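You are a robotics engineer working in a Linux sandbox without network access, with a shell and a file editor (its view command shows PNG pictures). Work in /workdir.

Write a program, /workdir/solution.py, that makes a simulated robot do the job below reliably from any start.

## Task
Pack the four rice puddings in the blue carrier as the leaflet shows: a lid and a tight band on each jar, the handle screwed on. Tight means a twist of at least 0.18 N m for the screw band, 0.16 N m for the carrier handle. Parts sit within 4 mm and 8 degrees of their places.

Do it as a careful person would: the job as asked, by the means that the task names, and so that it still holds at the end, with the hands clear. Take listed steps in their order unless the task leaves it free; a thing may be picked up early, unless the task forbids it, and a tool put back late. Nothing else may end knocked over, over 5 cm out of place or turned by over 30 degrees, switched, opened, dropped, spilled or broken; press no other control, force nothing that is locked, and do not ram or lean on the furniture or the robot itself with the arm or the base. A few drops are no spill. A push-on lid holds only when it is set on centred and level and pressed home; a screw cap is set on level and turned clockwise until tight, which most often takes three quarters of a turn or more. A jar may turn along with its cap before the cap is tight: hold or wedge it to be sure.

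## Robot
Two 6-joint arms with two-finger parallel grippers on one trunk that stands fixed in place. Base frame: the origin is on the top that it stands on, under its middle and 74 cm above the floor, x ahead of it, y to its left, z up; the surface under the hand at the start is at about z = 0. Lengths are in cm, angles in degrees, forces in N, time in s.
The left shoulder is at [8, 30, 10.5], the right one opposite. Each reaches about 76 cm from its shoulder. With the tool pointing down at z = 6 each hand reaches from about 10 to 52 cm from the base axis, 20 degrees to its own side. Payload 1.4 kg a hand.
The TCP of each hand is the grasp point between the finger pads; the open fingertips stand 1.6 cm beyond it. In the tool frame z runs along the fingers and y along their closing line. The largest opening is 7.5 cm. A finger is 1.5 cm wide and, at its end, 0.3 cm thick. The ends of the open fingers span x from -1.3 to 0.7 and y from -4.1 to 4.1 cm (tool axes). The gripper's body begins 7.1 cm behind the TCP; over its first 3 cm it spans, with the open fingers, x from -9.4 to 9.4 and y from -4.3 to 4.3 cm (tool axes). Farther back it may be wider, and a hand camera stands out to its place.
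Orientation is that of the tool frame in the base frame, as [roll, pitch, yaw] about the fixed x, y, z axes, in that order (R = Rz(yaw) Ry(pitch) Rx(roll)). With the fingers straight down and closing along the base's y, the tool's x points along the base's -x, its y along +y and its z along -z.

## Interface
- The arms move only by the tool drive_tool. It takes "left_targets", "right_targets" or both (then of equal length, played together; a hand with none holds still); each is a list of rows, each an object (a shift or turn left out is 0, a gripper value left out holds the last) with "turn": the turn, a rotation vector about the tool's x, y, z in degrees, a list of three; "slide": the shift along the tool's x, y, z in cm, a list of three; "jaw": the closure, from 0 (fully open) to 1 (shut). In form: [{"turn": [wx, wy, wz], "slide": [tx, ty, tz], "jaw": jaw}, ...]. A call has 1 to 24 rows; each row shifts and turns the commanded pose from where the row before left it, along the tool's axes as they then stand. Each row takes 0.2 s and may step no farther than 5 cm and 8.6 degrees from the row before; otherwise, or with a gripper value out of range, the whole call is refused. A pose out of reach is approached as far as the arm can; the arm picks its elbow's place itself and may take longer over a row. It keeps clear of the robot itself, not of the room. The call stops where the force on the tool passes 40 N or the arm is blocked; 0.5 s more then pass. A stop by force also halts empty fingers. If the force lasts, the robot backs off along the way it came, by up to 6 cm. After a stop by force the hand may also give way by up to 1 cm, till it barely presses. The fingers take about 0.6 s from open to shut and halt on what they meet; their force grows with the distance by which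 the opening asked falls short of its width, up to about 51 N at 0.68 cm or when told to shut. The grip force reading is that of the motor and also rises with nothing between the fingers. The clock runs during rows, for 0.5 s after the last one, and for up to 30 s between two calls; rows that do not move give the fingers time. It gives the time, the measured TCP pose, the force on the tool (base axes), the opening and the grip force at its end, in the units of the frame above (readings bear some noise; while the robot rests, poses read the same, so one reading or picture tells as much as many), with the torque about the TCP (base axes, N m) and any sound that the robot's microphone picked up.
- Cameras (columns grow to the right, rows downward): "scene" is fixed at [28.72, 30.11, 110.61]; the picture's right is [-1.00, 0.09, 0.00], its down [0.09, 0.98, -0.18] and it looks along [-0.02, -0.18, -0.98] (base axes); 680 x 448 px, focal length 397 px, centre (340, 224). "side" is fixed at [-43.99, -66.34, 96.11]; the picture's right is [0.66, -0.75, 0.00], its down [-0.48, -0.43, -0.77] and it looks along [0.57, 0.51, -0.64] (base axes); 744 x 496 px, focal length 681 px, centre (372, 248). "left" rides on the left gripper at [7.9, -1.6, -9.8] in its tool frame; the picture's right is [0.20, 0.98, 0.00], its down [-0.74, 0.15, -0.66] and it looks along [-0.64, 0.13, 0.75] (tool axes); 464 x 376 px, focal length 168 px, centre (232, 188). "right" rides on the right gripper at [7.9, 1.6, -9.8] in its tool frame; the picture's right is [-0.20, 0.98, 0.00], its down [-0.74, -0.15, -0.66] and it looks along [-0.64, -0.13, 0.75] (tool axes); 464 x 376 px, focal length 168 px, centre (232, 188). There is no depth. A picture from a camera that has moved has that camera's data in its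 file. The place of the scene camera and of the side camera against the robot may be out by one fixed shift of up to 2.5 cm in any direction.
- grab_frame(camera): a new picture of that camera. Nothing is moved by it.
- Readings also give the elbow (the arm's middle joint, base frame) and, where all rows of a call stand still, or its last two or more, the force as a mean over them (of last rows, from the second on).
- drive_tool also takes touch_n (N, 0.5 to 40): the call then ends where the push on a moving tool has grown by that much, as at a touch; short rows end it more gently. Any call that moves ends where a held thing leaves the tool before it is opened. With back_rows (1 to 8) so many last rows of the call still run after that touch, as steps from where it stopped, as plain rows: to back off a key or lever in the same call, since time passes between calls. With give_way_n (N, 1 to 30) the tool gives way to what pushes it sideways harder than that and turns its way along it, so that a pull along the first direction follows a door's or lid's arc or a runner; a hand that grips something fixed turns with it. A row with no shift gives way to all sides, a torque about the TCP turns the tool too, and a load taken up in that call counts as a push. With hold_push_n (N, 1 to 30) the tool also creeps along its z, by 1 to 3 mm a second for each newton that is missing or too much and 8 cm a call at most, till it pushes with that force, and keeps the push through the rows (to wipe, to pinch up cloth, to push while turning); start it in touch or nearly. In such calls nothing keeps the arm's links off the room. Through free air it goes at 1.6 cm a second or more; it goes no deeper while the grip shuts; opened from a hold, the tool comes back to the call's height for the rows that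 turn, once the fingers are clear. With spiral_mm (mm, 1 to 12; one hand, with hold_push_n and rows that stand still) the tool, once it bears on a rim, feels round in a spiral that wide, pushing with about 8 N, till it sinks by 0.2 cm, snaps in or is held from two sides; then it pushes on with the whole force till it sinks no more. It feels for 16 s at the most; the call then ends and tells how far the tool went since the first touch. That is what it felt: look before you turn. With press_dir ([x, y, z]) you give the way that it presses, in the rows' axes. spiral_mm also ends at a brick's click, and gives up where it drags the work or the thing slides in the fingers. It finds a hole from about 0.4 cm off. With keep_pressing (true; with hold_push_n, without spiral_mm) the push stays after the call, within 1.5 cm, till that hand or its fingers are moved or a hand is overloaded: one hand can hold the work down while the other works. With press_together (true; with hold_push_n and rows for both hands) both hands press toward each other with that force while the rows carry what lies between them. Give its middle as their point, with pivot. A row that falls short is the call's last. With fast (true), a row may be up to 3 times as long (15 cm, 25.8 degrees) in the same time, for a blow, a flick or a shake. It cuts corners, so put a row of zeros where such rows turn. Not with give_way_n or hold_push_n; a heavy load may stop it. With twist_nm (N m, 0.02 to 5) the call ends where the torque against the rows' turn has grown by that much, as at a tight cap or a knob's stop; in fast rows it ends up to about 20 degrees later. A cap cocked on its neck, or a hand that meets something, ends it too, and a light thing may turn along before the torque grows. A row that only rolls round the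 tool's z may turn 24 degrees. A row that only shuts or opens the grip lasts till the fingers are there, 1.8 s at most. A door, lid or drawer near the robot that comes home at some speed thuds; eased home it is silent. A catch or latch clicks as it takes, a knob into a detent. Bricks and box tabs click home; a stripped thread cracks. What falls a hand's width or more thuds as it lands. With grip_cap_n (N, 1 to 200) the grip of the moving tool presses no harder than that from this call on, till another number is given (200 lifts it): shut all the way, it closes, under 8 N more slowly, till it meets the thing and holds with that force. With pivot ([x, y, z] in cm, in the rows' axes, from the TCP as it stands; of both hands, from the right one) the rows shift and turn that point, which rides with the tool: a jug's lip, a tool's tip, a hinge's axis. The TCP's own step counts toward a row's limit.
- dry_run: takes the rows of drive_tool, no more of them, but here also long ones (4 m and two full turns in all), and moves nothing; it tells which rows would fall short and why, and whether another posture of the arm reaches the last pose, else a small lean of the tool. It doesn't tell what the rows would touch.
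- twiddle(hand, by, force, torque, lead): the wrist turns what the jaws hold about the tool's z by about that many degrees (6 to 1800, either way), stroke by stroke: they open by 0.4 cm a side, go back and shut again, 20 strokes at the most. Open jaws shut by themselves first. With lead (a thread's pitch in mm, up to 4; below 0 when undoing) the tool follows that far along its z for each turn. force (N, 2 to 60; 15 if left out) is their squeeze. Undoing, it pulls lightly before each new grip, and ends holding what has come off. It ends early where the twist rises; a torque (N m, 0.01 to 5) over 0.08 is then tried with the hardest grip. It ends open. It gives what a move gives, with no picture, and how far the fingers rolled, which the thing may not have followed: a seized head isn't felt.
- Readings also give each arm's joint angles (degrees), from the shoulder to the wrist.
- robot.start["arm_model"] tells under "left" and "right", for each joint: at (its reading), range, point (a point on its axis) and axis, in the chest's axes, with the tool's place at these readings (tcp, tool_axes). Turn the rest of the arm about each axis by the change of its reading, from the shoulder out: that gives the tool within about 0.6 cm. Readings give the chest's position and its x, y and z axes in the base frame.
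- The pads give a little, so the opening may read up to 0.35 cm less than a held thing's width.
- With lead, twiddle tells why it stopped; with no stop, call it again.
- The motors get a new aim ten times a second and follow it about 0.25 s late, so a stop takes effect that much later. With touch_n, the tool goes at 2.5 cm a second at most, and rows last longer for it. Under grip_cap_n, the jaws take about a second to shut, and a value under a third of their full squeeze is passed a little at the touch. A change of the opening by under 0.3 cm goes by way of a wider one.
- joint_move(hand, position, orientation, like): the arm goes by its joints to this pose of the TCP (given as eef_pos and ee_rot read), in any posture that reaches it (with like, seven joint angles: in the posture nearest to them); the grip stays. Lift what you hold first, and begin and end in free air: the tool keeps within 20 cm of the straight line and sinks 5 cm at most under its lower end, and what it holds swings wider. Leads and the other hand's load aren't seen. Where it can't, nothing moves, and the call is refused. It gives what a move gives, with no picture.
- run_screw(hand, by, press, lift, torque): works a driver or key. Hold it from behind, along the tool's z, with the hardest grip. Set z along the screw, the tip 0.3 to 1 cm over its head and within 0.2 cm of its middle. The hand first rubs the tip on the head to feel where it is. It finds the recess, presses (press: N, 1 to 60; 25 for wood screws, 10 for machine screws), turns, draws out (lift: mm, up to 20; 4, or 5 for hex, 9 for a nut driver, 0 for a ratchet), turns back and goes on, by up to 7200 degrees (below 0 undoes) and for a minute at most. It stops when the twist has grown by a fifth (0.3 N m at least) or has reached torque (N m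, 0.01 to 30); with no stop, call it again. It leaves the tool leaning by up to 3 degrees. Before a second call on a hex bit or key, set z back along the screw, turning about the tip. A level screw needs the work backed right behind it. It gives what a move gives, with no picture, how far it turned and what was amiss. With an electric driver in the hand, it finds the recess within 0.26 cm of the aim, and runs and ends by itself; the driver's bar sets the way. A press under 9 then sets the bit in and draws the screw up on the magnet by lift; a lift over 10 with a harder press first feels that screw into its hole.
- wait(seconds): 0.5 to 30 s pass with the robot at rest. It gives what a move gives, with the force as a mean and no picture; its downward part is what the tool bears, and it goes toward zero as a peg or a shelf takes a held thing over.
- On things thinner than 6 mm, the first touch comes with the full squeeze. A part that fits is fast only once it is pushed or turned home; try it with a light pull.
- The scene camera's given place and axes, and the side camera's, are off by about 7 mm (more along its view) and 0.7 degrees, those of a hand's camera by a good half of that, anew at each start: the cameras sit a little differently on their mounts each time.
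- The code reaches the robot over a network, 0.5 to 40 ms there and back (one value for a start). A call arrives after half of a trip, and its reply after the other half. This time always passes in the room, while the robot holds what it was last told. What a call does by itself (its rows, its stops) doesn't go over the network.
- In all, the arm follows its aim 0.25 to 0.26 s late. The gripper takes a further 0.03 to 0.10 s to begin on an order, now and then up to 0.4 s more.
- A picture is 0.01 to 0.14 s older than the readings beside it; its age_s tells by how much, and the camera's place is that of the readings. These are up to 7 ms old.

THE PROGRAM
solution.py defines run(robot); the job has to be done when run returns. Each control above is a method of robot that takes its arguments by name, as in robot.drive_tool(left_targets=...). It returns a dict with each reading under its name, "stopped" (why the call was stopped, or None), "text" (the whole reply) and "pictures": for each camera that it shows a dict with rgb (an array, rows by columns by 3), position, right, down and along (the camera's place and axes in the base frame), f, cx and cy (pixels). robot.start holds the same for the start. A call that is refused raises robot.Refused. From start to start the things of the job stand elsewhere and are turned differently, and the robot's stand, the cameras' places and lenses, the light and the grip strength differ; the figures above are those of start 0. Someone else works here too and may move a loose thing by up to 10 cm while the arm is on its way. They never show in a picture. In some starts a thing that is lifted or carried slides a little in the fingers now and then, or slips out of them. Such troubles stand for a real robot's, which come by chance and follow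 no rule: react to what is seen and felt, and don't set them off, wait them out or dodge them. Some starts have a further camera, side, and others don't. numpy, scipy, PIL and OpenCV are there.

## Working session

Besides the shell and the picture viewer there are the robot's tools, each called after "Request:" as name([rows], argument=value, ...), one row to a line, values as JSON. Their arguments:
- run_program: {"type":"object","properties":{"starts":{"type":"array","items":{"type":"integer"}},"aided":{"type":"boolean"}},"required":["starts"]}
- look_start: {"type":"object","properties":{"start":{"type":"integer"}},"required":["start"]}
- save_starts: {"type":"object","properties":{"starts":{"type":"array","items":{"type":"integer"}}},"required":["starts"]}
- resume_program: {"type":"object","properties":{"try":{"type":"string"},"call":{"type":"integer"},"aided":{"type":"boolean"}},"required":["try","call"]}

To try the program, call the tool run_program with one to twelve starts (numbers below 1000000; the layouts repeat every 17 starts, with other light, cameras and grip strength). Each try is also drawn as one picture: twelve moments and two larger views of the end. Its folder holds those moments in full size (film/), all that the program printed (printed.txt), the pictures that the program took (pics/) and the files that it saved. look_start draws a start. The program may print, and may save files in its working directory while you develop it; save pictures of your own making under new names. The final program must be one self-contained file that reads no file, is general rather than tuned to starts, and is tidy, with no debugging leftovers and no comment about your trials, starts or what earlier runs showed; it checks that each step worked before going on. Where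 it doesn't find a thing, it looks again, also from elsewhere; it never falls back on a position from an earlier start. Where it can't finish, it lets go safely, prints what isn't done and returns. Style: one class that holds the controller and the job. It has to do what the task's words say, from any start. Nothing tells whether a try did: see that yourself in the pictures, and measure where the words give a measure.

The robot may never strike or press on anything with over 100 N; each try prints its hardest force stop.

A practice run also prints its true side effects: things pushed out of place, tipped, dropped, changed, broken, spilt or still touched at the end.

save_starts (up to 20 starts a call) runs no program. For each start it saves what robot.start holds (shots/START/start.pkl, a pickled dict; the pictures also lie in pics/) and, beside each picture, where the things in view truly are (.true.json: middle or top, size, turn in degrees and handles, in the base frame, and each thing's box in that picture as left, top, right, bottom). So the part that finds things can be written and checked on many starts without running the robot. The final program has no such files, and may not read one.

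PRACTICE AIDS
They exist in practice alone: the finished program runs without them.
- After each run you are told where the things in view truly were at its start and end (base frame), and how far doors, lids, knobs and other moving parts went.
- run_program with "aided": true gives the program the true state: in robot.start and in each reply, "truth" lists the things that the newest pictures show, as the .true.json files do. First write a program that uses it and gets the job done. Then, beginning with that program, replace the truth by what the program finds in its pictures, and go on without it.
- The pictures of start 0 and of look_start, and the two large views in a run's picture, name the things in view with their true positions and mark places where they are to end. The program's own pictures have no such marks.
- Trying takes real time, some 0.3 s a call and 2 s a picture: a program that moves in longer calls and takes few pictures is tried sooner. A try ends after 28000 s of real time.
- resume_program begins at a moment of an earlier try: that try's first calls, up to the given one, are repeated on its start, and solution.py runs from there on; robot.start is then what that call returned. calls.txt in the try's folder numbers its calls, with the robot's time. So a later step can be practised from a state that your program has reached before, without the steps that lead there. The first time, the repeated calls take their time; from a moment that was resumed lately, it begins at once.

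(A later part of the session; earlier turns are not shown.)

```bash
cd /workdir && cat src/a_kin.py src/b_view.py src/c_fit.py
```

```text
"""Packs four rice puddings into the carrier: jars, then lids, then screw bands, then the handle.

The hand cameras survey the table, and the carrier's edges serve as the pattern by which each arm
is calibrated. Every part is then measured before it is gripped, in the fingers, and once it is set.
Lengths are in cm, poses are 4 x 4 matrices, and most helpers take whole stacks of them.
"""
from types import SimpleNamespace as Record

import cv2
import numpy as np
from numpy.linalg import inv, norm
from scipy.ndimage import binary_opening, distance_transform_edt, map_coordinates
from scipy.spatial.transform import Rotation

DEG = np.pi / 180
X, Y, Z = np.eye(3)


# ---------------------------------------------------------------------------------------- poses

def shift(offset):
    offset = np.asarray(offset, float)
    pose = np.broadcast_to(np.eye(4), offset.shape[:-1] + (4, 4)).copy()
    pose[..., :3, 3] = offset
    return pose


def spin(vector):
    """The pose that turns by a rotation vector."""
    vector = np.array(vector, float)
    pose = shift(0 * vector)
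    if vector.size:
        pose[..., :3, :3] = Rotation.from_rotvec(vector.reshape(-1, 3)).as_matrix().reshape(vector.shape + (3,))
    return pose


def about(axis, angle):
    return spin(np.multiply.outer(angle, axis))


def along(axis, length):
    return shift(np.multiply.outer(length, axis))


def place(pose):
    return pose[..., :3, 3]


def turn_of(pose):
    return Rotation.from_matrix(pose[..., :3, :3].reshape(-1, 3, 3)).as_rotvec().reshape(pose.shape[:-2] + (3,))


def step_of(pose):
    """A pose as six numbers: its shift and its rotation vector."""
    return np.concatenate([place(pose), turn_of(pose)], -1)


def pose_of(step):
    return shift(step[..., :3]) @ spin(step[..., 3:])


def carry(pose, points):
    return points @ np.swapaxes(pose[..., :3, :3], -1, -2) + pose[..., None, :3, 3]


def tilt_of(pose):
    return np.arccos(np.clip(pose[..., 2, 2], -1, 1))


def yaw_of(pose):
    return np.arctan2(pose[..., 1, 0], pose[..., 0, 0])


def unit(vector):
    return vector / (norm(vector, axis=-1, keepdims=True) + 1e-12)


def grid(*axes):
    return np.stack(np.meshgrid(*axes, indexing='ij'), -1).reshape(-1, len(axes)).astype(float)


def pointing(axis):
    """The shortest turn that takes z to the given axis."""
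    axis = unit(np.asarray(axis, float))
    return spin(unit(np.cross(Z, axis) + 1e-9 * X) * np.arccos(np.clip(axis[..., 2:], -1, 1)))


# ----------------------------------------------------------------------------------------- arms

JOINT_AXES = np.array([Z, Y, Y, Y, Z, X])
JOINT_PLACES = np.array([[0, 0, 0], [2, 0, 0], [0, 0, 26.4], [24.5, 0, 6], [7.4, 0, 0], [0, 0, 0]])
WRIST_TO_TOOL = shift([16.63, 0, -4.4]) @ about(Y, 90 * DEG)
JOINT_LOW = np.array([-140, -85, -66, -85, -85, -115]) * DEG
JOINT_HIGH = np.array([140, 115, 82, 85, 85, 115]) * DEG
LINK_MASSES = np.array([0, 1.2, 0.9, 0.45, 0.4, 0.6])
LINK_CENTRES = np.array([[0, 0, 0], [0, 0, 13], [12, 0, 5], [4, 0, 2], [3, 0, 0], [8, 0, 0]])

# An arm's errors: its base, its joints' zeros, its camera's mount, sag per N m, and play.
BASE, ZEROS, MOUNT, SAG, PLAY = range(5)
ERROR_UNITS = np.array([[1] * 3 + [DEG] * 3, [DEG] * 6, [1] * 3 + [DEG] * 3, [DEG] * 6, [DEG] * 6])
USUAL_ERRORS = ERROR_UNITS * [[0] * 6, [0] * 6, [0] * 6, [0, .07, .1, .4, .2, 0], [-.12, 0, 0, 0, -.05, -.07]]
ERROR_SPREAD = ERROR_UNITS * [[1, 1, .4, .5, .5, .01], [.6, .6, .6, 3, 2, 3], [.25, .25, .45, .3, .3, .3],
                              [.001, .03, .04, .15, .1, .001], [.04, .02, .02, .02, .04, .04]]


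def link_frames(joints):
    """The frames of the six links and of the tool, seen from the arm's base."""
    links = shift(JOINT_PLACES) @ spin(joints[..., None] * JOINT_AXES)
    frames = [links[..., 0, :, :]]
    for i in range(1, 6):
        frames.append(frames[-1] @ links[..., i, :, :])
    return np.stack(frames + [frames[-1] @ WRIST_TO_TOOL], -3)


def tool_frame(joints):
    return link_frames(joints)[..., 6, :, :]


def solve_joints(tool):
    """Inverse of tool_frame. A pose out of reach gives an elbow beyond its limit."""
    wrist = tool @ inv(WRIST_TO_TOOL)
    x, y, z = np.moveaxis(place(wrist), -1, 0)
    swing = np.arctan2(y, x)
    local = about(Z, -swing) @ wrist
    pitch = np.arctan2(-local[..., 2, 0], local[..., 0, 0])
    out, up = np.hypot(x, y) - 2 - 7.4 * np.cos(pitch), z + 7.4 * np.sin(pitch)
    upper, fore = 26.4, np.hypot(24.5, 6)
    bend = np.arccos(np.clip((out ** 2 + up ** 2 - upper ** 2 - fore ** 2) / (2 * upper * fore), -1, 1))
    shoulder = np.arctan2(out, up) - np.arctan2(fore * np.sin(bend), upper + fore * np.cos(bend))
    elbow = bend - np.arctan2(24.5, 6)
    return np.stack([swing, shoulder, elbow, pitch - shoulder - elbow, np.arcsin(np.clip(local[..., 1, 0], -1, 1)),
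                     np.arctan2(-local[..., 1, 2], local[..., 1, 1])], -1)


def joint_errors(errors, joints, play=0.0):
    """How far the true joints lie from the motors' readings."""
    frames = link_frames(joints)[..., :6, :, :]
    centres = carry(frames, LINK_CENTRES[:, None])[..., 0, :]
    outer = np.triu(np.ones((6, 6))) * LINK_MASSES
    moments = outer @ centres - outer.sum(1)[:, None] * place(frames)
    axes = (frames[..., :3, :3] @ JOINT_AXES[..., None])[..., 0]
    torques = (np.cross(moments, -0.0981 * Z) * axes).sum(-1)
    return errors[ZEROS] + errors[SAG] * torques + errors[PLAY] * play


def true_tool(arm, joints, play=0.0, errors=None):
    """Where the tool truly is at these motor readings."""
    errors = arm.errors if errors is None else errors
    return arm.base @ pose_of(errors[BASE]) @ tool_frame(joints + joint_errors(errors, joints, play))


def motor_joints(arm, tool):
    """The motor readings that truly put the tool at this pose."""
    joints = solve_joints(inv(arm.base @ pose_of(arm.errors[BASE])) @ tool)
    return joints - joint_errors(arm.errors, joints - arm.errors[ZEROS])


def joint_room(joints):
    """The angle left to the nearest joint limit."""
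    return np.minimum(joints - JOINT_LOW, JOINT_HIGH - joints).min(-1)


# Balls (x, y, z, radius) that cover the arm. A finger's y is counted from its pad.
FINGER_BALLS = np.array([(x, r, z, r) for z, r, xs in [
    (1.42, .18, (-.62, 0, .52)), (.7, .25, (-1.3, -.4, .45)), (-.2, .35, (-2, -.8, .35)),
    (-1.5, .55, (-2.8, -1.3, .15)), (-3, .85, (-3.8, -2, -.15)), (-5.2, 1.75, (-7.2, -4.1, -1))] for x in xs])
PALM_BALLS = np.array([(x, y, -7.9, 1.4) for x in (-8, -5.3, -2.7, 0) for y in (-3, 0, 3)]
                      + [(-4.4, 0, z, 3.2) for z in (-11, -15, -19)]
                      + [(2, 0, -12, 1.6), (5, 0, -12, 1.6), (8.5, -1.7, -10.5, 2.2), (8.5, 1.7, -10.5, 2.2)])
LINK_BALLS = [(4, [(0, 0, 5.5, 3.2), (0, 0, 8, 3.4)]), (3, [(0, 0, 0, 4), (3, 0, 5, 4)]),
              (2, [(0, 0, 0, 5), (6, 0, 6, 4), (12, 0, 6, 3.5), (18, 0, 6, 3.5)]),
              (1, [(0, 0, 7, 4), (0, 0, 13, 4), (0, 0, 19, 4)])]


def hand_balls(gap):
    finger = FINGER_BALLS + [0, gap / 2, 0, 0]
    return np.vstack([finger, finger * [1, -1, 1, 1], PALM_BALLS])


def arm_balls(arm, joints, gap):
    """The centres and radii of the balls that cover the hand and the links."""
    frames = arm.base @ pose_of(arm.errors[BASE]) @ link_frames(joints + joint_errors(arm.errors, joints))
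    groups = [(6, hand_balls(gap))] + [(link, np.array(balls)) for link, balls in LINK_BALLS]
    centres = [carry(frames[..., link, :, :], balls[:, :3]) for link, balls in groups]
    return np.concatenate(centres, -2), np.concatenate([balls[:, 3] for _, balls in groups])


# ---------------------------------------------------------------------------------------- views

FINGER_CORNERS = np.array([(.7, 0, 1.6), (-.8, 0, 1.6), (.7, .3, 1.6), (-.8, .3, 1.6), (-9, 0, -5.2), (-9, 0, -7),
                           (.7, 0, -7), (.7, 2.7, -5), (.7, 2.7, -7)])
PALM_CORNERS = np.vstack([grid((-9, 1), (-4.4, 4.4), (-6.8, -9.5)), grid((-4.4,), (-3, 3), (-15,))])


def project(view, points):
    """The pixels of points given in the table's frame."""
    local = (points - place(view.eye)) @ view.eye[:3, :3]
    return view.focal * local[..., :2] / np.maximum(local[..., 2:], 0.2) + view.centre


def sample(image, pixels, mode=cv2.INTER_LINEAR):
    """An image's values at a two-dimensional array of pixels."""
    return cv2.remap(image, pixels.astype(np.float32), None, mode).astype(np.float32)


def fill_hull(mask, pixels, value, grow=0):
    hull = cv2.convexHull(np.clip(pixels, -3000, 3000).round().astype(np.int32))
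    cv2.fillConvexPoly(mask, hull, value)
    cv2.polylines(mask, [hull], True, value, 2 * grow + 1)


def open_pixels(view):
    """A mask of what the camera's own hand doesn't hide."""
    mask = np.zeros(view.image.shape[:2], np.uint8)
    mask[3:-3, 3:-3] = 1
    finger = FINGER_CORNERS + view.gap / 2 * Y
    for corners in (finger, finger * [1, -1, 1], PALM_CORNERS):
        fill_hull(mask, project(view, carry(view.tool, corners)), 0, grow=3)
    return mask


def sees(view, points, mask=None):
    mask = view.open if mask is None else mask
    column, row = np.moveaxis(project(view, points).round().astype(int), -1, 0)
    return mask[row.clip(0, mask.shape[0] - 1), column.clip(0, mask.shape[1] - 1)] > 0


def tint(colours, white=(0, 0)):
    """Red and blue against green, as logarithms: both are zero for white, whatever the brightness."""
    red, green, blue = np.moveaxis(np.log(colours + np.float32(6)), -1, 0)
    return red - green - white[0], blue - green - white[1]


def white_of(views):
    """A camera's colour cast. All else in the room is warmer than white, but for a few small things."""
    colours = np.vstack([view.image[view.open > 0][::20] for view in views])
    red, blue = tint(colours[(colours.min(1) > 90) & (colours.max(1) < 245)])
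    coolest = np.argsort(red - blue)[len(red) // 20:len(red) // 7]
    return np.median([red[coolest], blue[coolest]], axis=1)


def silhouette(piece, eye):
    """A piece's outline as a loop of rays from the eye, and the outward normal of each link."""
    rays = piece.corners - eye
    ahead = unit(np.clip(0, rays.min(0), rays.max(0)))
    across = unit(np.cross(ahead, [.48, .6, .64]))
    flat = rays @ np.c_[across, np.cross(ahead, across)] / np.maximum(rays @ ahead, 1e-3)[:, None]
    order = cv2.convexHull(flat.astype(np.float32), returnPoints=False).ravel()
    rays = rays[np.r_[order, order[0]]]
    return rays, unit(np.cross(rays[1:], rays[:-1]))


def contour(view, kind, pose):
    """Points on a thing's edges in its own frame, a pixel's length across each, and the piece it is of."""
    eye = place(inv(pose) @ view.eye)
    outlines = [silhouette(piece, eye) for piece in kind.pieces]
    found = []
    for index, (piece, (loop, normals)) in enumerate(zip(kind.pieces, outlines)):
        run = np.r_[0, np.cumsum(norm(np.diff(unit(loop), axis=0), axis=1))] * view.focal
        marks = np.arange(0.5, run[-1], max(2.0, run[-1] / 150))
        rays = np.stack([np.interp(marks, run, column) for column in loop.T], -1)
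        across = normals[np.searchsorted(run, marks) - 1] * norm(rays, axis=1, keepdims=True) / view.focal
        keep = np.ones(len(rays), bool)
        for other in piece.behind:
            keep &= (unit(rays) @ outlines[other][1].T).max(1) * view.focal > 0.5
        for other in piece.within:
            keep &= (unit(rays) @ outlines[other][1].T).max(1) * view.focal < -2
        found.append((rays[keep] + eye, across[keep], np.full(keep.sum(), index)))
    return [np.concatenate(column) for column in zip(*found)]


def match_edges(view, mask, kind, pose, reach):
    """For each edge point in sight: how far off the likeliest edge of the picture lies, and how good it is."""
    points, across, owner = contour(view, kind, pose)
    seen = sees(view, carry(pose, points), mask)
    if seen.sum() < 8:
        return None
    points, across, owner = points[seen], across[seen], owner[seen]
    span = np.ceil(2 * reach) + 2.5
    offsets = np.arange(-span, span + .1, .5)
    colours = sample(view.image, project(view, carry(pose, points[:, None] + offsets[:, None] * across[:, None])),
                     cv2.INTER_CUBIC)
    slope = norm(colours[:, 6:-2] - colours[:, 2:-6], axis=2)
    before, peak, after = slope[:, :-2], slope[:, 1:-1], slope[:, 2:]
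    tone = kind.tone(*tint(colours, view.arm.white))
    inside, outside = tone[:, 1:-9], tone[:, 9:-1]
    inner, outer = np.array([piece.sides for piece in kind.pieces])[owner].T[..., None]
    contrast = peak / (kind.faint * (colours[:, 5:-5].mean(2) + 40))
    quality = (((peak >= before) & (peak > after)) * contrast ** 2 / (1 + contrast ** 2)
               * (1 - abs(inner) * abs(inside - (inner > 0))) * (1 - abs(outer) * abs(outside - (outer > 0))))
    offsets = offsets[5:-5] + .25 * (before - after) / np.minimum(before - 2 * peak + after, -1e-3)
    best = np.arange(len(points)), (quality * np.exp(-.5 * (offsets / reach) ** 2)).argmax(1)
    pull = across / (across ** 2).sum(1, keepdims=True)
    return Record(offsets=offsets[best].clip(-span, span), quality=quality[best], profile=quality, share=seen.mean(),
                  slopes=np.c_[pull, np.cross(points, pull)])


DICE = np.random.default_rng(0).normal(size=(1500, 6)) * np.linspace(0, 1, 1500)[:, None] ** .25


def likeliest_step(slopes, profile, stiffness, reach):
    """Tries many steps of a pose at once, and gives the one that puts most of its points on edges."""
    profile = cv2.blur(cv2.dilate(profile.astype(np.float32), np.ones((1, 4))), (4, 1), anchor=(1, 0))
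    profile[:, [0, -1]] = profile.mean()
    steps = DICE @ np.linalg.cholesky(inv(slopes.T @ slopes / len(slopes) / (.7 * reach) ** 2 + stiffness)).T
    rows = np.arange(0, len(slopes), 1 + len(slopes) // 300)
    columns = (2 * steps @ slopes[rows].T + profile.shape[1] / 2).clip(0, profile.shape[1] - 1).astype(int)
    return steps[np.argsort(profile[rows, columns].sum(1))[-1]]


def fit_pose(sights, kind, pose, spread, reaches, prior=None):
    """Moves a thing's pose till its edges lie on those in the pictures. Sights are views with masks.

    The spread says how far (cm, degrees; own axes) it may lie from the prior, the reaches how far
    edges are sought in each round. The score, from 0 to 1, is the share of edges that were found.
    """
    prior = pose if prior is None else prior
    stiffness = np.diag((np.array(spread) * ERROR_UNITS[BASE]) ** -2.0)
    fit = Record(pose=pose, score=0.0, scores=np.zeros(0), count=0, share=0.0, certainty=0 * stiffness)
    for reach in reaches:
        matches = [m for m in (match_edges(view, mask, kind, fit.pose, reach) for view, mask in sights) if m]
        if not matches:
            fit.score = 0.0
            break
        slopes, offsets, quality, profile = (np.concatenate([getattr(m, name) for m in matches])
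                                             for name in ('slopes', 'offsets', 'quality', 'profile'))
        if reach > 3:
            fit.pose = fit.pose @ pose_of(likeliest_step(slopes, profile, stiffness, reach))
            continue
        away, step = step_of(inv(prior) @ fit.pose), np.zeros(6)
        for scale in (reach, .7 * reach, .5 * reach, .4 * reach):
            weights = quality / (1 + ((offsets - slopes @ step) / scale) ** 2) ** 2 / (4 * max(1.0, scale ** 2))
            fit.certainty = slopes.T * weights @ slopes
            step = np.linalg.solve(fit.certainty + stiffness, slopes.T @ (weights * offsets) - stiffness @ away)
        fit.pose = fit.pose @ pose_of(step)
        hits = [m.quality * np.exp(-.5 * ((m.offsets - m.slopes @ step) / .8) ** 2) for m in matches]
        fit.score, fit.scores = np.concatenate(hits).mean(), np.array([hit.mean() for hit in hits])
        fit.count, fit.share = len(quality), max(m.share for m in matches)
    return fit
```

```bash
cd /workdir && cat src/d_kinds.py src/e_cal.py src/f_find.py
```

```text
# --------------------------------------------------------------------------------------- things

def piece(corners, sides, behind=(), within=()):
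    """The hull of some corners as a piece of a thing.

    Its sides say how surely the thing's colour is (+) or isn't (-) inside and outside its outline.
    The outline counts only where it is not behind, and is within, the pieces with these numbers.
    """
    return Record(corners=corners, sides=sides, behind=behind, within=within)


def rings(*levels, square=0.0):
    """Corners on circles given as (height, radius), or on squares with corners of that radius."""
    angles = (np.arange(32) + .5) * np.pi / 16
    circle = np.c_[np.cos(angles), np.sin(angles), 0 * angles]
    return np.vstack([radius * circle + square * np.sign(circle) + height * Z for height, radius in levels])


def ramp(value, low, high):
    return np.clip((value - low) / (high - low), 0, 1)


def blue_tone(red, blue):
    return ramp(blue - red, .08, .25) * ramp(blue, .02, .1)


def cream_tone(red, blue):
    return ramp(blue, -.07, -.12) * ramp(blue, -.33, -.25) * ramp(red, -.03, .02) * ramp(red, .23, .17)


def mint_tone(red, blue):
    return ramp(red, -.04, -.12) * ramp(blue, .13, .07)


def brown_tone(red, blue):
    return ramp(red + .8 * blue, 0, .1) * ramp(red, .15, .28) * ramp(red + 2.5 * blue, .05, -.15)


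def grey_tone(red, blue):
    return ramp(blue, -.3, -.2) * ramp(red, -.11, -.04) * ramp(red, .23, .15)


def board_tone(red, blue):
    return ramp(red, .06, .1) * ramp(red, .29, .22) * ramp(blue, -.15, -.22)


def grip(height, lean, width, cost=0.0, pad=(.25, 0, 1.6)):
    """A way to hold a thing: this point of the pads lies on its axis, and the tool leans from that axis."""
    return Record(pose=along(Z, height) @ about(Y, (180 - lean) * DEG) @ shift(np.negative(pad)),
                  lean=lean, width=width, cost=cost + min(((lean - 20) / 20) ** 2, 2))


# Each kind has: tone and faint (its colour, and the contrast of its edges), pieces (its shape for
# the eye), solids (half length, half width, corner radius, bottom, top: its shape for the hand),
# grips and yaws (how it can be held), opening and squeeze (the jaws' gap and force), rise (the way
# out for the fingers), seats (its places on the carrier) and entry (the height at which it meets one).
DECK = 2.7
POCKETS = grid((-4.6, 4.6), (-4.6, 4.6), (1,))
ANY_YAW = np.arange(0, 360, 15) * DEG
CARRIER = Record(
    name='carrier', tone=blue_tone, faint=.06, height=DECK,
    pieces=[piece(grid((-9.46, 9.46), (-9.46, 9.46), (0, DECK)), (1, -1)),
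            piece(grid((-9.46, 9.46), (-9.46, 9.46), (DECK,)), (1, 1), within=[0]),
            *[piece(pocket + grid((-2.7, 2.7), (-2.7, 2.7), (DECK - 1,)), (1, 1)) for pocket in POCKETS]],
    solids=[(9.5, 9.5, 0, 0, DECK), (0, 0, .5, 0, 4)])
BOARD = Record(
    name='board', tone=board_tone, faint=.04, height=1.0, count=2,
    pieces=[piece(grid((-14, 14), (-13, 13), (1,)), (.7, -.3))],
    solids=[(14, 13, 0, -1, .8)])
JAR = Record(
    name='jar', tone=cream_tone, faint=.04, height=6.6, count=4,
    pieces=[piece(np.vstack([rings((0, .85), (.4, 1.25), (4.5, 1.25), square=1.35), rings((5.3, 2.2))]),
                  (.7, -.3), behind=[1]),
            piece(rings((5.3, 2.2), (6.6, 2.2)), (0, 0)),
            piece(rings((6.6, 1.9)), (0, 0)),
            piece(rings((5.3, 1.83)), (0, 0), within=[2]),
            piece(rings((4.5, 1.25), square=1.35), (0, 0), behind=[1], within=[0])],
    solids=[(1.35, 1.35, 1.25, 0, 4.8), (0, 0, 2.2, 4, 6.6)],
    grips=[grip(2.3 + abs(lean) / 100, lean, 5.2) for lean in (-50, -45, -40, -30, -20, -10, 0, 10, 20, 28, 36, 45, 55)],
    yaws=np.arange(4) * 90 * DEG, opening=7.4, squeeze=45, rise=5.5, seats=POCKETS, entry=1.7, pitch=0, travel=0)
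LID = Record(
    name='lid', tone=mint_tone, faint=.05, height=2.2, count=4,
    pieces=[piece(rings((.9, 2.27), (1, 2.1)), (.8, -.8), behind=[1]),
            piece(rings((1, .68), (2.1, .68), (2.2, .56)), (.8, 0))],
    solids=[(0, 0, 2.25, 0, 1), (0, 0, .65, 0, 2.2)],
    grips=[grip(1.25 + abs(lean) / 130, lean, 1.3) for lean in (0, 10, 18, 26, 34)], yaws=ANY_YAW,
    opening=3.4, squeeze=20, rise=3.5, seats=POCKETS + 6 * Z, entry=.6, pitch=0, travel=0)
BAND = Record(
    name='band', tone=grey_tone, faint=.08, height=1.6, count=4,
    pieces=[piece(rings((0, 2.69), (1.45, 2.62), (1.6, 2.55)), (.3, -.2)),
            piece(rings((1.6, 2.55)), (.7, 0), within=[0]),
            piece(rings((1.6, 1.62)), (0, .7))],
    solids=[(0, 0, 2.65, 0, 1.6)],
    grips=[grip(.35 + abs(lean) / 130, lean, 5.25) for lean in (0, 10, 18, 26, 34)], yaws=ANY_YAW,
    opening=7.0, squeeze=30, rise=4.0, seats=POCKETS + 5.7 * Z, entry=.9, pitch=.33, travel=.42)
HANDLE = Record(
    name='handle', tone=brown_tone, faint=.08, height=12.2, count=1,
    pieces=[piece(rings((0, 1.38), (1.6, 1.38), (2.05, .95)), (.7, -.4), behind=[1, 2]),
            piece(rings((2.05, .95), (8.9, .95)), (.7, -.4), behind=[0, 2]),
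            piece(rings((8.9, .95), (10.1, 1.78), (11.45, 1.78), (12.2, 1.05)), (.7, -.4), behind=[1])],
    solids=[(0, 0, 1.4, 0, 2), (0, 0, 1, 0, 10), (0, 0, 1.8, 9.4, 12.2)],
    grips=[grip(10.85, lean, 3.6, pad=(-.2, 0, .5)) for lean in (5, 15, 24, 32, 40, 48)]
    + [grip(height, lean, 2.0, 1, (-.2, 0, .75)) for height in (6.6, 7.7) for lean in (58, 65, 72, 80, 105)],
    yaws=ANY_YAW, opening=5.6, squeeze=40, rise=4.0, seats=DECK * Z[None], entry=.8, pitch=.15, travel=.5)
PARTS = JAR, LID, BAND, HANDLE


# ---------------------------------------------------------------------------------- calibration

def aim_view(view):
    """Gives a view the pose that its arm's calibration tells."""
    arm = view.arm
    view.tool = true_tool(arm, view.joints, view.play)
    view.eye = view.tool @ arm.mount @ pose_of(arm.errors[MOUNT])


def plane(low, high, cell, height):
    xs, ys = np.arange(low[0], high[0], cell), np.arange(low[1], high[1], cell)
    return grid(xs, ys, (height,)).reshape(len(xs), len(ys), 3)


def best_rectangle(votes, points, half, turns):
    """The place and turn of the rectangle that has most of the votes inside it and fewest around it."""
    cell = points[1, 0, 0] - points[0, 0, 0]
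    reach = np.ceil((norm(half) + 3) / cell) * cell
    around = plane((-reach, -reach), (reach + cell / 2, reach + cell / 2), cell, 0)
    best = []
    for turn in turns:
        outside = (abs(carry(about(Z, -turn), around))[..., :2] - half).max(-1)
        stencil = np.where(outside < 0, 1.0, -1.0 * (outside < 2)) / (outside < 0).sum()
        score = cv2.filter2D(votes.astype(np.float32), -1, stencil, borderType=cv2.BORDER_CONSTANT)
        best.append((score.max(), shift(points.reshape(-1, 3)[score.argmax()] * [1, 1, 0]) @ about(Z, turn)))
    return max(best, key=lambda found: found[0])


def spot_carrier(views, low=(0, -50), high=(70, 50)):
    points = plane(low, high, .5, 2)
    seen = [sees(view, points) for view in views]
    votes = sum(s * blue_tone(*tint(sample(v.image, project(v, points)), v.arm.white)) for v, s in zip(views, seen))
    return best_rectangle((votes + .05) / (sum(seen) + .1 * len(views)), points, (9.8, 9.8), np.arange(0, 90, 5) * DEG)[1]


def solve_errors(arms, views, carrier):
    """Finds the arms' errors and the carrier's pose that explain where each view saw the carrier."""
    spread = np.r_[5, 5, 10 * DEG, np.tile(ERROR_SPREAD.ravel(), len(arms))]
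    slack = np.diag((ERROR_UNITS[BASE] * [.04, .04, .04, .08, .08, .08]) ** 2)
    groups = [[view for view in views if view.arm is arm] for arm in arms]
    views = sum(groups, [])
    whiten = np.array([inv(np.linalg.cholesky(inv(view.certainty) / 4 + slack)) for view in views])
    sightings = np.array([view.carrier for view in views])

    def unpack(guess):
        values = guess * spread
        moved = shift([values[0], values[1], 0]) @ carrier @ about(Z, values[2])
        return moved, USUAL_ERRORS + values[3:].reshape(len(arms), 5, 6)

    def misfit(guess):
        moved, errors = unpack(guess)
        eyes = [true_tool(arm, np.array([v.joints for v in group]), np.array([v.play for v in group]), own)
                @ arm.mount @ pose_of(own[MOUNT]) for arm, group, own in zip(arms, groups, errors) if group]
        return (whiten @ step_of(inv(moved) @ np.concatenate(eyes) @ sightings)[..., None])[..., 0]

    guess, weights = np.zeros(len(spread)), np.full(len(views), 1e-2)
    for scale in (30, 15, 8, 5, 4, 4, 4):
        now = misfit(guess)
        slopes = np.stack([(misfit(guess + 1e-4 * e) - now).ravel() / 1e-4 for e in np.eye(len(guess))], 1)
        weighted = slopes.T * weights.repeat(6)
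        guess -= np.linalg.solve(weighted @ slopes + np.eye(len(guess)), weighted @ now.ravel() + guess)
        misses = norm(misfit(guess), axis=1)
        weights = 1 / (1 + (misses / scale) ** 2) ** 2 * (4 / scale) ** 2
    moved, errors = unpack(guess)
    for arm, own in zip(arms, errors):
        arm.errors = own
    for view, miss in zip(views, misses):
        view.miss = miss
    return moved


def calibrate(arms, views, carrier):
    """Calibrates the arms on the carrier's edges, and gives the carrier's pose."""
    for reaches in ((8, 6, 5, 4, 3, 3, 2, 1.2, 1), (4, 3, 2, 1.2, 1), (2, 1.2, 1)):
        for view in views:
            view.miss = np.inf
            if sees(view, carry(carrier, CARRIER.pieces[1].corners * [.7, .7, 1])).sum() < 3:
                continue
            guess = spot_carrier([view], place(carrier) - 20, place(carrier) + 20) if reaches[0] > 4 else carrier
            fit = fit_pose([(view, view.open)], CARRIER, guess, (3, 3, 3, 5, 5, 8), reaches)
            if fit.score > .42 and fit.share > .5:
                view.carrier, view.certainty, view.miss = inv(view.eye) @ fit.pose, fit.certainty, 0.0
            view.score = fit.score
        usable = [view for view in views if view.miss == 0]
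        if usable:
            carrier = solve_errors(arms, usable, carrier)
        for view in views:
            aim_view(view)
    return carrier


def carrier_postures(view, carrier, dice):
    """Ten safe postures, as unlike as can be, in which the camera of this view sees the whole carrier."""
    arm, marks = view.arm, carry(carrier, grid((-10.5, 0, 10.5), (-10.5, 0, 10.5), (3,)))
    joints = dice.uniform([-80, -30, -50, 25, -45, -110], [15, 50, 45, 82, 45, 110], (16000, 6)) * DEG * arm.mirror
    tools = np.concatenate([true_tool(arm, batch) for batch in np.split(joints, 8)])
    seen = carry(view.tool @ inv(tools), marks)
    joints = joints[(sees(view, seen).sum(1) >= 8) & (norm(seen[:, 4] - place(view.eye), axis=1) < 38) & (tools[:, 2, 2] < -.6)]
    centres, radii = arm_balls(arm, joints, 7.5)
    x, y, z = np.moveaxis(centres, -1, 0)
    safe = (((z - radii)[:, :-3].min(1) > 15.5) & ((x + radii - .5 * z).max(1) < marks[:, 0].max())
            & ((abs(y) + radii).max(1) < 48) & ((np.hypot(x, y) - radii).min(1) > 10)
            & ((norm(centres[..., :2] - arm.base[:2, 3], axis=2) - radii)[:, :-9].min(1) > 12))
    for centre, radius in zip(*arm_balls(arm.other, arm.other.joints, 7.5)):
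        safe &= (norm(centres - centre, axis=2) - radii).min(1) > radius + 6
    joints, chosen = joints[safe][:300], [arm.joints]
    for _ in range(min(10, len(joints))):
        chosen.append(joints[norm((joints[:, None] - chosen) * [1, 1, 1, 1, 1, .7], axis=2).min(1).argmax()])
    return sorted(chosen[1:], key=lambda posture: posture[5])


# ---------------------------------------------------------------------------- finding the things

TABLE_LOW, TABLE_HIGH, CELL = (4, -68), (64, 72), .3
CLUTTER_CELL = 1.5
ROBOT_FEET = np.array([(6, 30), (6, -30), (0, 0)])


def table_votes(views, height, measure, steepness=1):
    """The mean over all views of what they show on a level plane; steep views may count more."""
    points = plane(TABLE_LOW, TABLE_HIGH, CELL, height).astype(np.float32)
    total, weights = 0, .3 ** steepness
    for view in views:
        rays, pixels = place(view.eye).astype(np.float32) - points, project(view, points)
        weight = sample(view.open, pixels) * (25 * rays[..., 2] / np.einsum('ijk,ijk->ij', rays, rays)) ** steepness
        total, weights = total + weight * measure(view, sample(view.image, pixels)), weights + weight
    return total / weights


def tone_votes(views, height, tone):
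    return table_votes(views, height, lambda view, colours: tone(*tint(colours, view.arm.white)))


def edge_directions(view, colours):
    """Edges as complex numbers of twice their angle, so that dark-to-light and light-to-dark agree."""
    shade = np.log(colours + 20)
    doubled = ((cv2.Sobel(shade, -1, 0, 1) + 1j * cv2.Sobel(shade, -1, 1, 0)) ** 2).sum(2)
    return doubled / (abs(doubled) + .5)


def ring_votes(views, height, radii):
    edges = table_votes(views, height, edge_directions, steepness=3)
    around = plane((-3.3, -3.3), (3.4, 3.4), CELL, 0) @ [1, 1j, 0]
    stencil = np.exp(2j * np.angle(around)) * sum(np.exp(-.5 * ((abs(around) - r) / .2) ** 2) for r in radii)
    return (cv2.filter2D(edges.real, -1, stencil.real) + cv2.filter2D(edges.imag, -1, stencil.imag)) / abs(stencil).sum()


def blobs(votes, radius):
    near, far = (cv2.GaussianBlur(votes, (0, 0), share * radius / CELL) for share in (.4, 1.6))
    return near - far


def peaks(votes, count, apart=3.0):
    points = plane(TABLE_LOW, TABLE_HIGH, CELL, 0)
    highest = votes == cv2.dilate(votes, np.ones((2 * int(apart / CELL) + 1,) * 2))
    return points[highest][np.argsort(-votes[highest])[:count]]


def board_edge(spot, things):
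    """How far a spot lies outside the nearest board, and the way that leads off that board."""
    edges = [(np.inf, X)]
    for board in (thing for thing in things if thing.kind is BOARD):
        local = place(inv(board.pose) @ shift(spot))[:2]
        side = (abs(local) - (14, 13)).argmax()
        edges.append(((abs(local) - (14, 13)).max(), np.sign(local[side]) * board.pose[:3, side]))
    return min(edges, key=lambda edge: edge[0])


def rests(kind, spot, things):
    """The ways in which a thing may stand with its middle over a spot: on the table, a board or its edge."""
    outside, way = board_edge(spot, things)
    poses = [shift(spot)] * int(outside > .5) + [shift(spot + Z)] * int(outside < 2)
    for tilt in np.array([13, 23]) * DEG if -1 < outside < 5 else ():
        poses.append(shift(spot + np.sin(tilt) * (2.4 * Z - kind.height / 2 * way)) @ about(np.cross(Z, way), tilt))
    return [pose @ about(Z, yaw * DEG) for pose in poses for yaw in ((0, 30, 60) if kind is JAR else (0,))]


def guesses(views, kind, things):
    """Lists of poses, one list for each place where a thing of this kind may be."""
    if kind is BOARD:
        votes, points = tone_votes(views, 1, board_tone)[::2, ::2], plane(TABLE_LOW, TABLE_HIGH, CELL, 0)[::2, ::2]
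        for _ in range(3):
            pose = best_rectangle(votes, points, (14, 13), np.arange(0, 180, 3) * DEG)[1]
            votes = votes * (abs(carry(inv(pose), points)).max(-1) > 14)
            yield [pose, pose @ about(Z, 90 * DEG)]
    elif kind is JAR:
        rims = np.max([ring_votes(views, height, (1.9, 2.2, 2.7)) for height in (5.2, 6.2)], 0)
        for spot in peaks(blobs(tone_votes(views, 3.5, cream_tone), 3) + .5 * blobs(rims, 1.5), 10):
            yield rests(kind, spot, things)
    elif kind is LID:
        for spot in peaks(blobs(tone_votes(views, 1.5, mint_tone), 2.2), 8):
            yield rests(kind, spot, things) + [shift(spot + Z) @ about(X, 3 * DEG)]
    elif kind is BAND:
        for spot in peaks(np.max([ring_votes(views, height, (1.6, 2.65)) for height in (1.6, 2.1, 2.6)], 0), 10):
            yield rests(kind, spot, things) + [shift(spot + Z) @ about(X, 3 * DEG)]
    else:
        low, middle, high = (tone_votes(views, height, brown_tone) for height in (2, 7, 11))
        for spot in peaks(np.minimum(blobs(high, 1.8), blobs(middle, 1.8)), 3):
            yield rests(kind, spot, things)
        points, low = plane(TABLE_LOW, TABLE_HIGH, CELL, 0), low - .5 * middle
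        for _ in range(4):
            pose = best_rectangle(low, points, (6, 1.3), np.arange(0, 180, 8) * DEG)[1]
            low = low * (norm(points - place(pose), axis=-1) > 4)
            yield [pose @ along(Z, 1.9) @ about(Y, way * 87 * DEG) @ along(Z, slide - 6.1)
                   for way in (1, -1) for slide in (-1.5, 0, 1.5)]


def middle_of(thing):
    return place(thing.pose @ along(Z, thing.kind.height / 2))


def uncovered(view, things):
    """A mask of where a view shows neither the hand nor any of these things."""
    mask = view.open.copy()
    for thing in things:
        for part in thing.kind.pieces:
            fill_hull(mask, project(view, carry(thing.pose, part.corners)), 0, grow=1)
    return mask


def sight(view, spot, things):
    """A view with a mask of what neither the hand nor any tall thing in front of the spot hides."""
    eye = place(view.eye)
    return view, uncovered(view, [thing for thing in things if thing.kind.height > 3
                                  and norm((middle_of(thing) - spot)[:2]) > 3
                                  and 0 < (middle_of(thing) - eye) @ unit(spot - eye) < norm(spot - eye)])


def best_sights(views, spot, things, count=8):
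    clear = [view for view in views if sees(view, spot + grid((-1.5, 1.5), (-1.5, 1.5), (0,))).all()]
    return [sight(view, spot, things) for view in sorted(clear, key=lambda v: norm(place(v.eye) - spot))[:count]]


def leeway(pose):
    """How far a fit may take a thing from a guess: what stands level stays so."""
    return (2, 2, .08, .3, .3, 30) if tilt_of(pose) < 2 * DEG else (2, 2, .5, 12, 12, 30)


def refit(sights, kind, pose, spread):
    """Fits a thing whose pose is roughly known. A jar's turn shows only faintly, so several are tried."""
    turns = np.array([0, -15, 15, -30, 30, 45] if kind is JAR and spread[5] > 5 else [0]) * DEG
    return max((fit_pose(sights, kind, turned, spread, (5, 3, 2, 1.2, 1, 1)) for turned in pose @ about(Z, turns)),
               key=lambda fit: fit.score)


def find_all(views, kind, things):
    """All things of a kind that the views show, the surest first."""
    found = []
    for poses in guesses(views, kind, things):
        sights = best_sights(views, place(poses[0] @ along(Z, kind.height / 2)), things)
        fits = []
        for pose in poses:
            rough = fit_pose(sights[:5], kind, pose, leeway(pose), (7, 4, 2, 1.5))
            fits.append((rough.score, rough.pose, pose))
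        fits = [fit_pose(sights, kind, rough, leeway(pose), (3.5, 2, 1.2, 1, 1), prior=pose)
                for _, rough, pose in sorted(fits, key=lambda fit: -fit[0])[:3]]
        fit = max(fits, key=lambda f: f.score + .05 * (tilt_of(f.pose) < .4 * DEG))
        if kind is JAR and fit.score > .5:
            fit = refit(sights, kind, fit.pose, leeway(fit.pose))
        if len(fit.scores) > 1 and norm(ROBOT_FEET - place(fit.pose)[:2], axis=1).min() > 7:
            found.append(Record(kind=kind, pose=fit.pose, score=fit.score))
    return sorted(found, key=lambda thing: -thing.score)


def clutter_distances(views, things):
    """A grid of distances to whatever else stands around the work: all that is never seen as wood or wall."""
    shape = np.ceil(np.r_[np.subtract(TABLE_HIGH, TABLE_LOW), 30] / CLUTTER_CELL).astype(int)
    points = CLUTTER_CELL * (np.moveaxis(np.indices(shape), 0, -1) + .5) + np.r_[TABLE_LOW, 0]
    seen = empty = 0
    for view in views:
        red, blue = tint(cv2.blur(view.image, (3, 3)), view.arm.white)
        seen, empty = seen + sees(view, points), empty + sees(view, points, view.open * (blue < -.11) * (red < -.85 * blue))
    known = [carry(thing.pose, 1.4 * thing.kind.pieces[0].corners if thing.kind is not BOARD
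                   else thing.kind.pieces[0].corners)[:, :2] for thing in things]
    work = np.zeros(shape[:2], np.uint8)
    fill_hull(work, ((np.vstack(known + [ROBOT_FEET * [1, 1.3]]) - TABLE_LOW) / CLUTTER_CELL - .5)[:, ::-1], 1, grow=1)
    solid = binary_opening((seen >= 3) & (empty < .08 * seen) & (work == 0)[..., None], np.ones((2, 2, 1)))
    solid[0, 0, 0] = True
    return CLUTTER_CELL * (distance_transform_edt(~solid) - .5)
```

```bash
cd /workdir && cat src/g_plan.py
```

```text
# ------------------------------------------------------------------------------------- planning

def room_around(arm, things, clutter):
    """What an arm has to keep clear of."""
    solids = [(np.eye(4), (200, 200, 0, -50, -.2)), (np.eye(4), (0, 0, 6, 0, 70))]
    solids += [(thing.pose, solid) for thing in things for solid in thing.kind.solids]
    solids += [(thing.pose @ along(Y, peg), (0, 0, .4, 0, 2)) for thing in things if thing.kind is BOARD for peg in (-9, 9)]
    solids += [(shift(centre), (0, 0, radius + 2, -radius - 2, radius + 2))
               for centre, radius in zip(*arm_balls(arm.other, arm.other.parked, 4)) if not .2 < radius < 1.7]
    solids += [(arm.other.base, (0, 0, 4.5, -11, 5))]
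    solids += [(each.base, (3.6, 10, 0, -11, -10)) for each in (arm, arm.other)]
    poses, sizes = (np.array(column, np.float32) for column in zip(*solids))
    return Record(poses=poses, sizes=sizes, clutter=clutter)


def distances(room, points):
    """How far each point lies from the nearest solid."""
    flat = points.reshape(-1, 3).astype(np.float32)
    nearest = np.full(len(flat), 12, np.float32)
    for pose, (length, width, radius, bottom, top) in zip(room.poses, room.sizes):
        x, y, z = ((flat - place(pose)) @ pose[:3, :3]).T
        x, y = abs(x) - length, abs(y) - width
        side = np.sqrt(x.clip(0) ** 2 + y.clip(0) ** 2) + np.maximum(x, y).clip(None, 0) - radius
        level = np.maximum(bottom - z, z - top)
        gap = np.sqrt(side.clip(0) ** 2 + level.clip(0) ** 2) + np.maximum(side, level).clip(None, 0)
        nearest = np.minimum(nearest, gap)
    return nearest.reshape(points.shape[:-1])


def clutter_at(room, points):
    cells = (points - np.r_[TABLE_LOW, 0]) / CLUTTER_CELL - .5
    return map_coordinates(room.clutter, np.moveaxis(cells, -1, 0), order=1, mode='nearest')


def own_gap(joints, gap):
    """How near the hand comes to its own arm's pedestal and upper link."""
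    frames, balls = link_frames(joints), hand_balls(gap)
    centres = carry(frames[..., 6, :, :], balls[:, :3])
    upper = carry(inv(frames[..., 1, :, :]), centres)
    nearest = np.minimum(np.hypot(norm(centres[..., :2], axis=-1), (centres[..., 2] - 1.5).clip(0)) - 4.4,
                         np.hypot(norm(upper[..., :2], axis=-1), upper[..., 2].clip(None, 0)) - 2.7)
    return (nearest - balls[:, 3]).min(-1)


def crowding(room, arm, joints, gap, margin, load=None):
    """For a list of postures: the narrowest gap, and a cost for all that is nearer than the margin."""
    centres, radii = arm_balls(arm, joints, gap)
    centres, radii = centres[:, :-3], (radii + .7 * (radii > 1))[:-3]
    if load is not None:
        centres, radii = np.hstack([centres, carry(true_tool(arm, joints), load)]), np.r_[radii, 0 * load[:, 0]]
    own = np.minimum(own_gap(joints, gap) - .5, own_gap(joints + arm.errors[ZEROS], gap))
    worst = np.sort(distances(room, centres) - radii, axis=1)[:, :12]
    soft = ((1 + radii - clutter_at(room, centres)).max(1).clip(0) / 2) ** 2 + (1.7 - own / 1.5).clip(0) ** 2
    return np.minimum(worst[:, 0], own), ((1 - worst / margin).clip(0) ** 2).sum(1) + soft


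def way_out(pose):
    """The direction in which a thing that lies so is lifted."""
    return pose[:3, 2] if tilt_of(pose) < 45 * DEG else Z


def tool_costs(room, arm, tools, gap, lift):
    """How awkward each tool pose is, along with the way up from it; infinite if it can't be done."""
    costs = np.zeros(tools.shape[:-2])
    for offset in (0 * lift, lift):
        joints = motor_joints(arm, shift(offset) @ tools)
        spare = joint_room(joints) / DEG
        costs += np.where(spare > 1, (1 - spare / 10).clip(0) ** 2, np.inf)
        costs += .15 * joints[..., 5] ** 2 + (joints[..., 2] / DEG / 30 + .5).clip(None, 0) ** 2
        able = np.isfinite(costs)
        if able.any():
            narrowest, cost = crowding(room, arm, joints[able], gap, 1.0)
            costs[able] += np.where(narrowest > .2, cost, np.inf)
    return costs


def grip_choices(room, arm, kind, pose, gap):
    """For each of a kind's grips, its cost and its best tool pose at a thing that lies so."""
    tools = pose @ about(Z, kind.yaws) @ np.array([each.pose for each in kind.grips])[:, None]
    costs = tool_costs(room, arm, tools, gap, 2 * way_out(pose))
    for failed in arm.failures:
        costs += 4 * np.exp(-norm(step_of(inv(failed) @ tools) / [3, 3, 3, .5, .5, .5], axis=-1) ** 2)
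    return costs.min(1), tools[np.arange(len(tools)), costs.argmin(1)]


def raised(arm, tool, offset):
    """The joints for a shifted tool, leaning outward as far as the wrist needs; None if out of reach."""
    sideways = unit(np.cross(place(tool) - place(arm.base), Z))
    leans = np.r_[0:50:2, -2:-30:-2] * DEG
    joints = motor_joints(arm, shift(place(tool) + offset) @ about(sideways, leans) @ shift(-place(tool)) @ tool)
    return next(iter(joints[joint_room(joints) > .5 * DEG]), None)


def hover_over(arm, tool, pose, rise):
    """The joints for a hand that is about to grip a thing: above it, and drawn back along the fingers."""
    up = way_out(pose)
    back = up - tool[:3, 2]
    return raised(arm, tool, rise * back / max(back @ up, 1))


def find_paths(room, arm, goal, gap, load=None, upright=None):
    """Ways to a posture, the best first: up, across and down. A load's upright axis is kept near the vertical."""
    first, last = true_tool(arm, arm.joints), true_tool(arm, goal)
    low, found = min(first[2, 3], last[2, 3]), []
    for bulge in (0, -7, 7, -14, 14):
        for height in low + np.arange(0, 22, 3):
            ends = [raised(arm, tool, (height - tool[2, 3]) * Z) if height > tool[2, 3] + .5 else joints
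                    for tool, joints in ((first, arm.joints), (last, goal))]
            if any(end is None for end in ends):
                continue
            middle = true_tool(arm, (ends[0] + ends[1]) / 2)
            middle = raised(arm, middle, bulge * unit((place(middle) - place(arm.base)) * [1, 1, 0]))
            path = [joints for joints in (arm.joints, ends[0], middle, ends[1], goal) if joints is not None]
            dense = np.vstack([np.linspace(a, b, 2 + int(abs(a - b).max() / (3 * DEG))) for a, b in zip(path, path[1:])])
            narrowest, costs = crowding(room, arm, dense, gap, 2.5, load)
            if upright is not None:
                costs += ((np.arccos(true_tool(arm, dense)[:, 2, :3] @ upright * .9999) / DEG - 10).clip(0) / 12) ** 2
            if narrowest.min() > min(narrowest[0], narrowest[-1], 1) - .7:
                cost = costs.sum() + 100 * (.5 - narrowest).clip(0).sum() + .4 * (height - low) + .3 * abs(bulge)
                found.append((cost, path[1:]))
        if found and bulge >= 7:
            break
    return [path for _, path in sorted(found, key=lambda way: way[0])]


def longest_stroke(room, arm, axis, holding, gap):
    """The yaws, falling, over which a hand can turn clockwise round an upright axis in this grip."""
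    yaws = np.arange(360, 0, -5) * DEG
    joints = motor_joints(arm, axis @ about(Z, yaws) @ holding)
    able = (joint_room(joints) > 2 * DEG) & (abs(joints[:, 5]) < 100 * DEG)
    if able.any():
        able[able] = crowding(room, arm, joints[able], gap, 1.0)[0] > .5
    order = np.roll(np.arange(len(yaws)), -able.argmin())
    runs = [run[able[run]] for run in np.split(order, np.flatnonzero(~able[order]))]
    return np.unwrap(yaws[max(runs, key=len)])[:37]


def free_spots(room, things):
    """Level, empty places on the table or a board, where a thing can be set down to grip it anew."""
    spots = []
    for spot in grid(np.arange(16, 47, 3), np.arange(-45, 46, 3), (0,)):
        outside = board_edge(spot, things)[0]
        spot = spot + (outside < 0) * Z
        around = spot + grid((-3, 0, 3), (-3, 0, 3), (1.5,))
        if abs(outside) > 4.5 and distances(room, around).min() > 1.6 and clutter_at(room, around).min() > 4:
            if all(norm(spot - other) > 5.5 for other in spots):
                spots.append(spot)
    return spots


def set_downs(arm, kind, spot):
    """Costs and poses for setting a thing down at a spot. A jar may be left aslant: it rights itself."""
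    away = spot - place(arm.base)
    pose = shift(spot) @ about(Z, np.arctan2(away[1], away[0]))
    return [(tilt / 5, pose @ along(Z, 2.2 * np.sin(tilt * DEG)) @ about(Y, -tilt * DEG))
            for tilt in ((0, 8, 16) if kind is JAR else (0,))]


def stacked_at(things, pose):
    return [thing for thing in things if thing.seat is not None and norm((place(thing.pose) - place(pose))[:2]) < 2]


def without(things, *left_out):
    return [thing for thing in things if not any(thing is each for each in left_out)]


def choose_move(arms, things, clutter, movers, targets):
    """The best move of one of the movers to one of the targets, or to a spot from where it can go on."""
    kind = movers[0].kind
    extra = np.array([each.cost for each in kind.grips])

    def choices(arm, pose, mover=None):
        room = room_around(arm, without(things, mover, *stacked_at(things, pose)), clutter)
        return grip_choices(room, arm, kind, pose, kind.opening)

    def cheapest(picks, places):
        moves = [Record(cost=cost, arm=arm, thing=thing, grip=each, tool=tool, seat=seat, target=pose)
                 for arm, thing, (pick_costs, tools) in picks for hand, seat, pose, place_costs in places if hand is arm
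                 for cost, each, tool in zip(pick_costs + place_costs + extra, kind.grips, tools)]
        return min(moves, key=lambda move: move.cost)

    def nearness(arm, pose):
        """Jars go to the far pockets first, so that they needn't be carried over each other."""
        return .12 * max(0, 48 - norm(place(pose) - place(arm.base))) * (kind is JAR)

    picks = [(arm, thing, choices(arm, thing.pose, thing)) for arm in arms for thing in movers]
    seats = [(arm, seat, pose, choices(arm, pose)[0] + nearness(arm, pose)) for arm in arms for seat, pose in targets.items()]
    move = cheapest(picks, seats)
    able = [arm for arm in arms if any(hand is arm and (costs + extra).min() + 6 < move.cost for hand, _, (costs, _) in picks)]
    stops = []
    for arm in able:
        for spot in free_spots(room_around(arm, things, clutter), things):
            poses = set_downs(arm, kind, spot)
            if norm(spot - place(arm.base)) < 55:
                onward = cheapest([(hand, None, choices(hand, poses[0][1])) for hand in arms], seats).cost
                stops += [(arm, None, pose, choices(arm, pose)[0] + cost + onward + 4) for cost, pose in poses if onward < 9]
    move = cheapest(picks, seats + stops)
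    return move if move.cost < 40 else None
```

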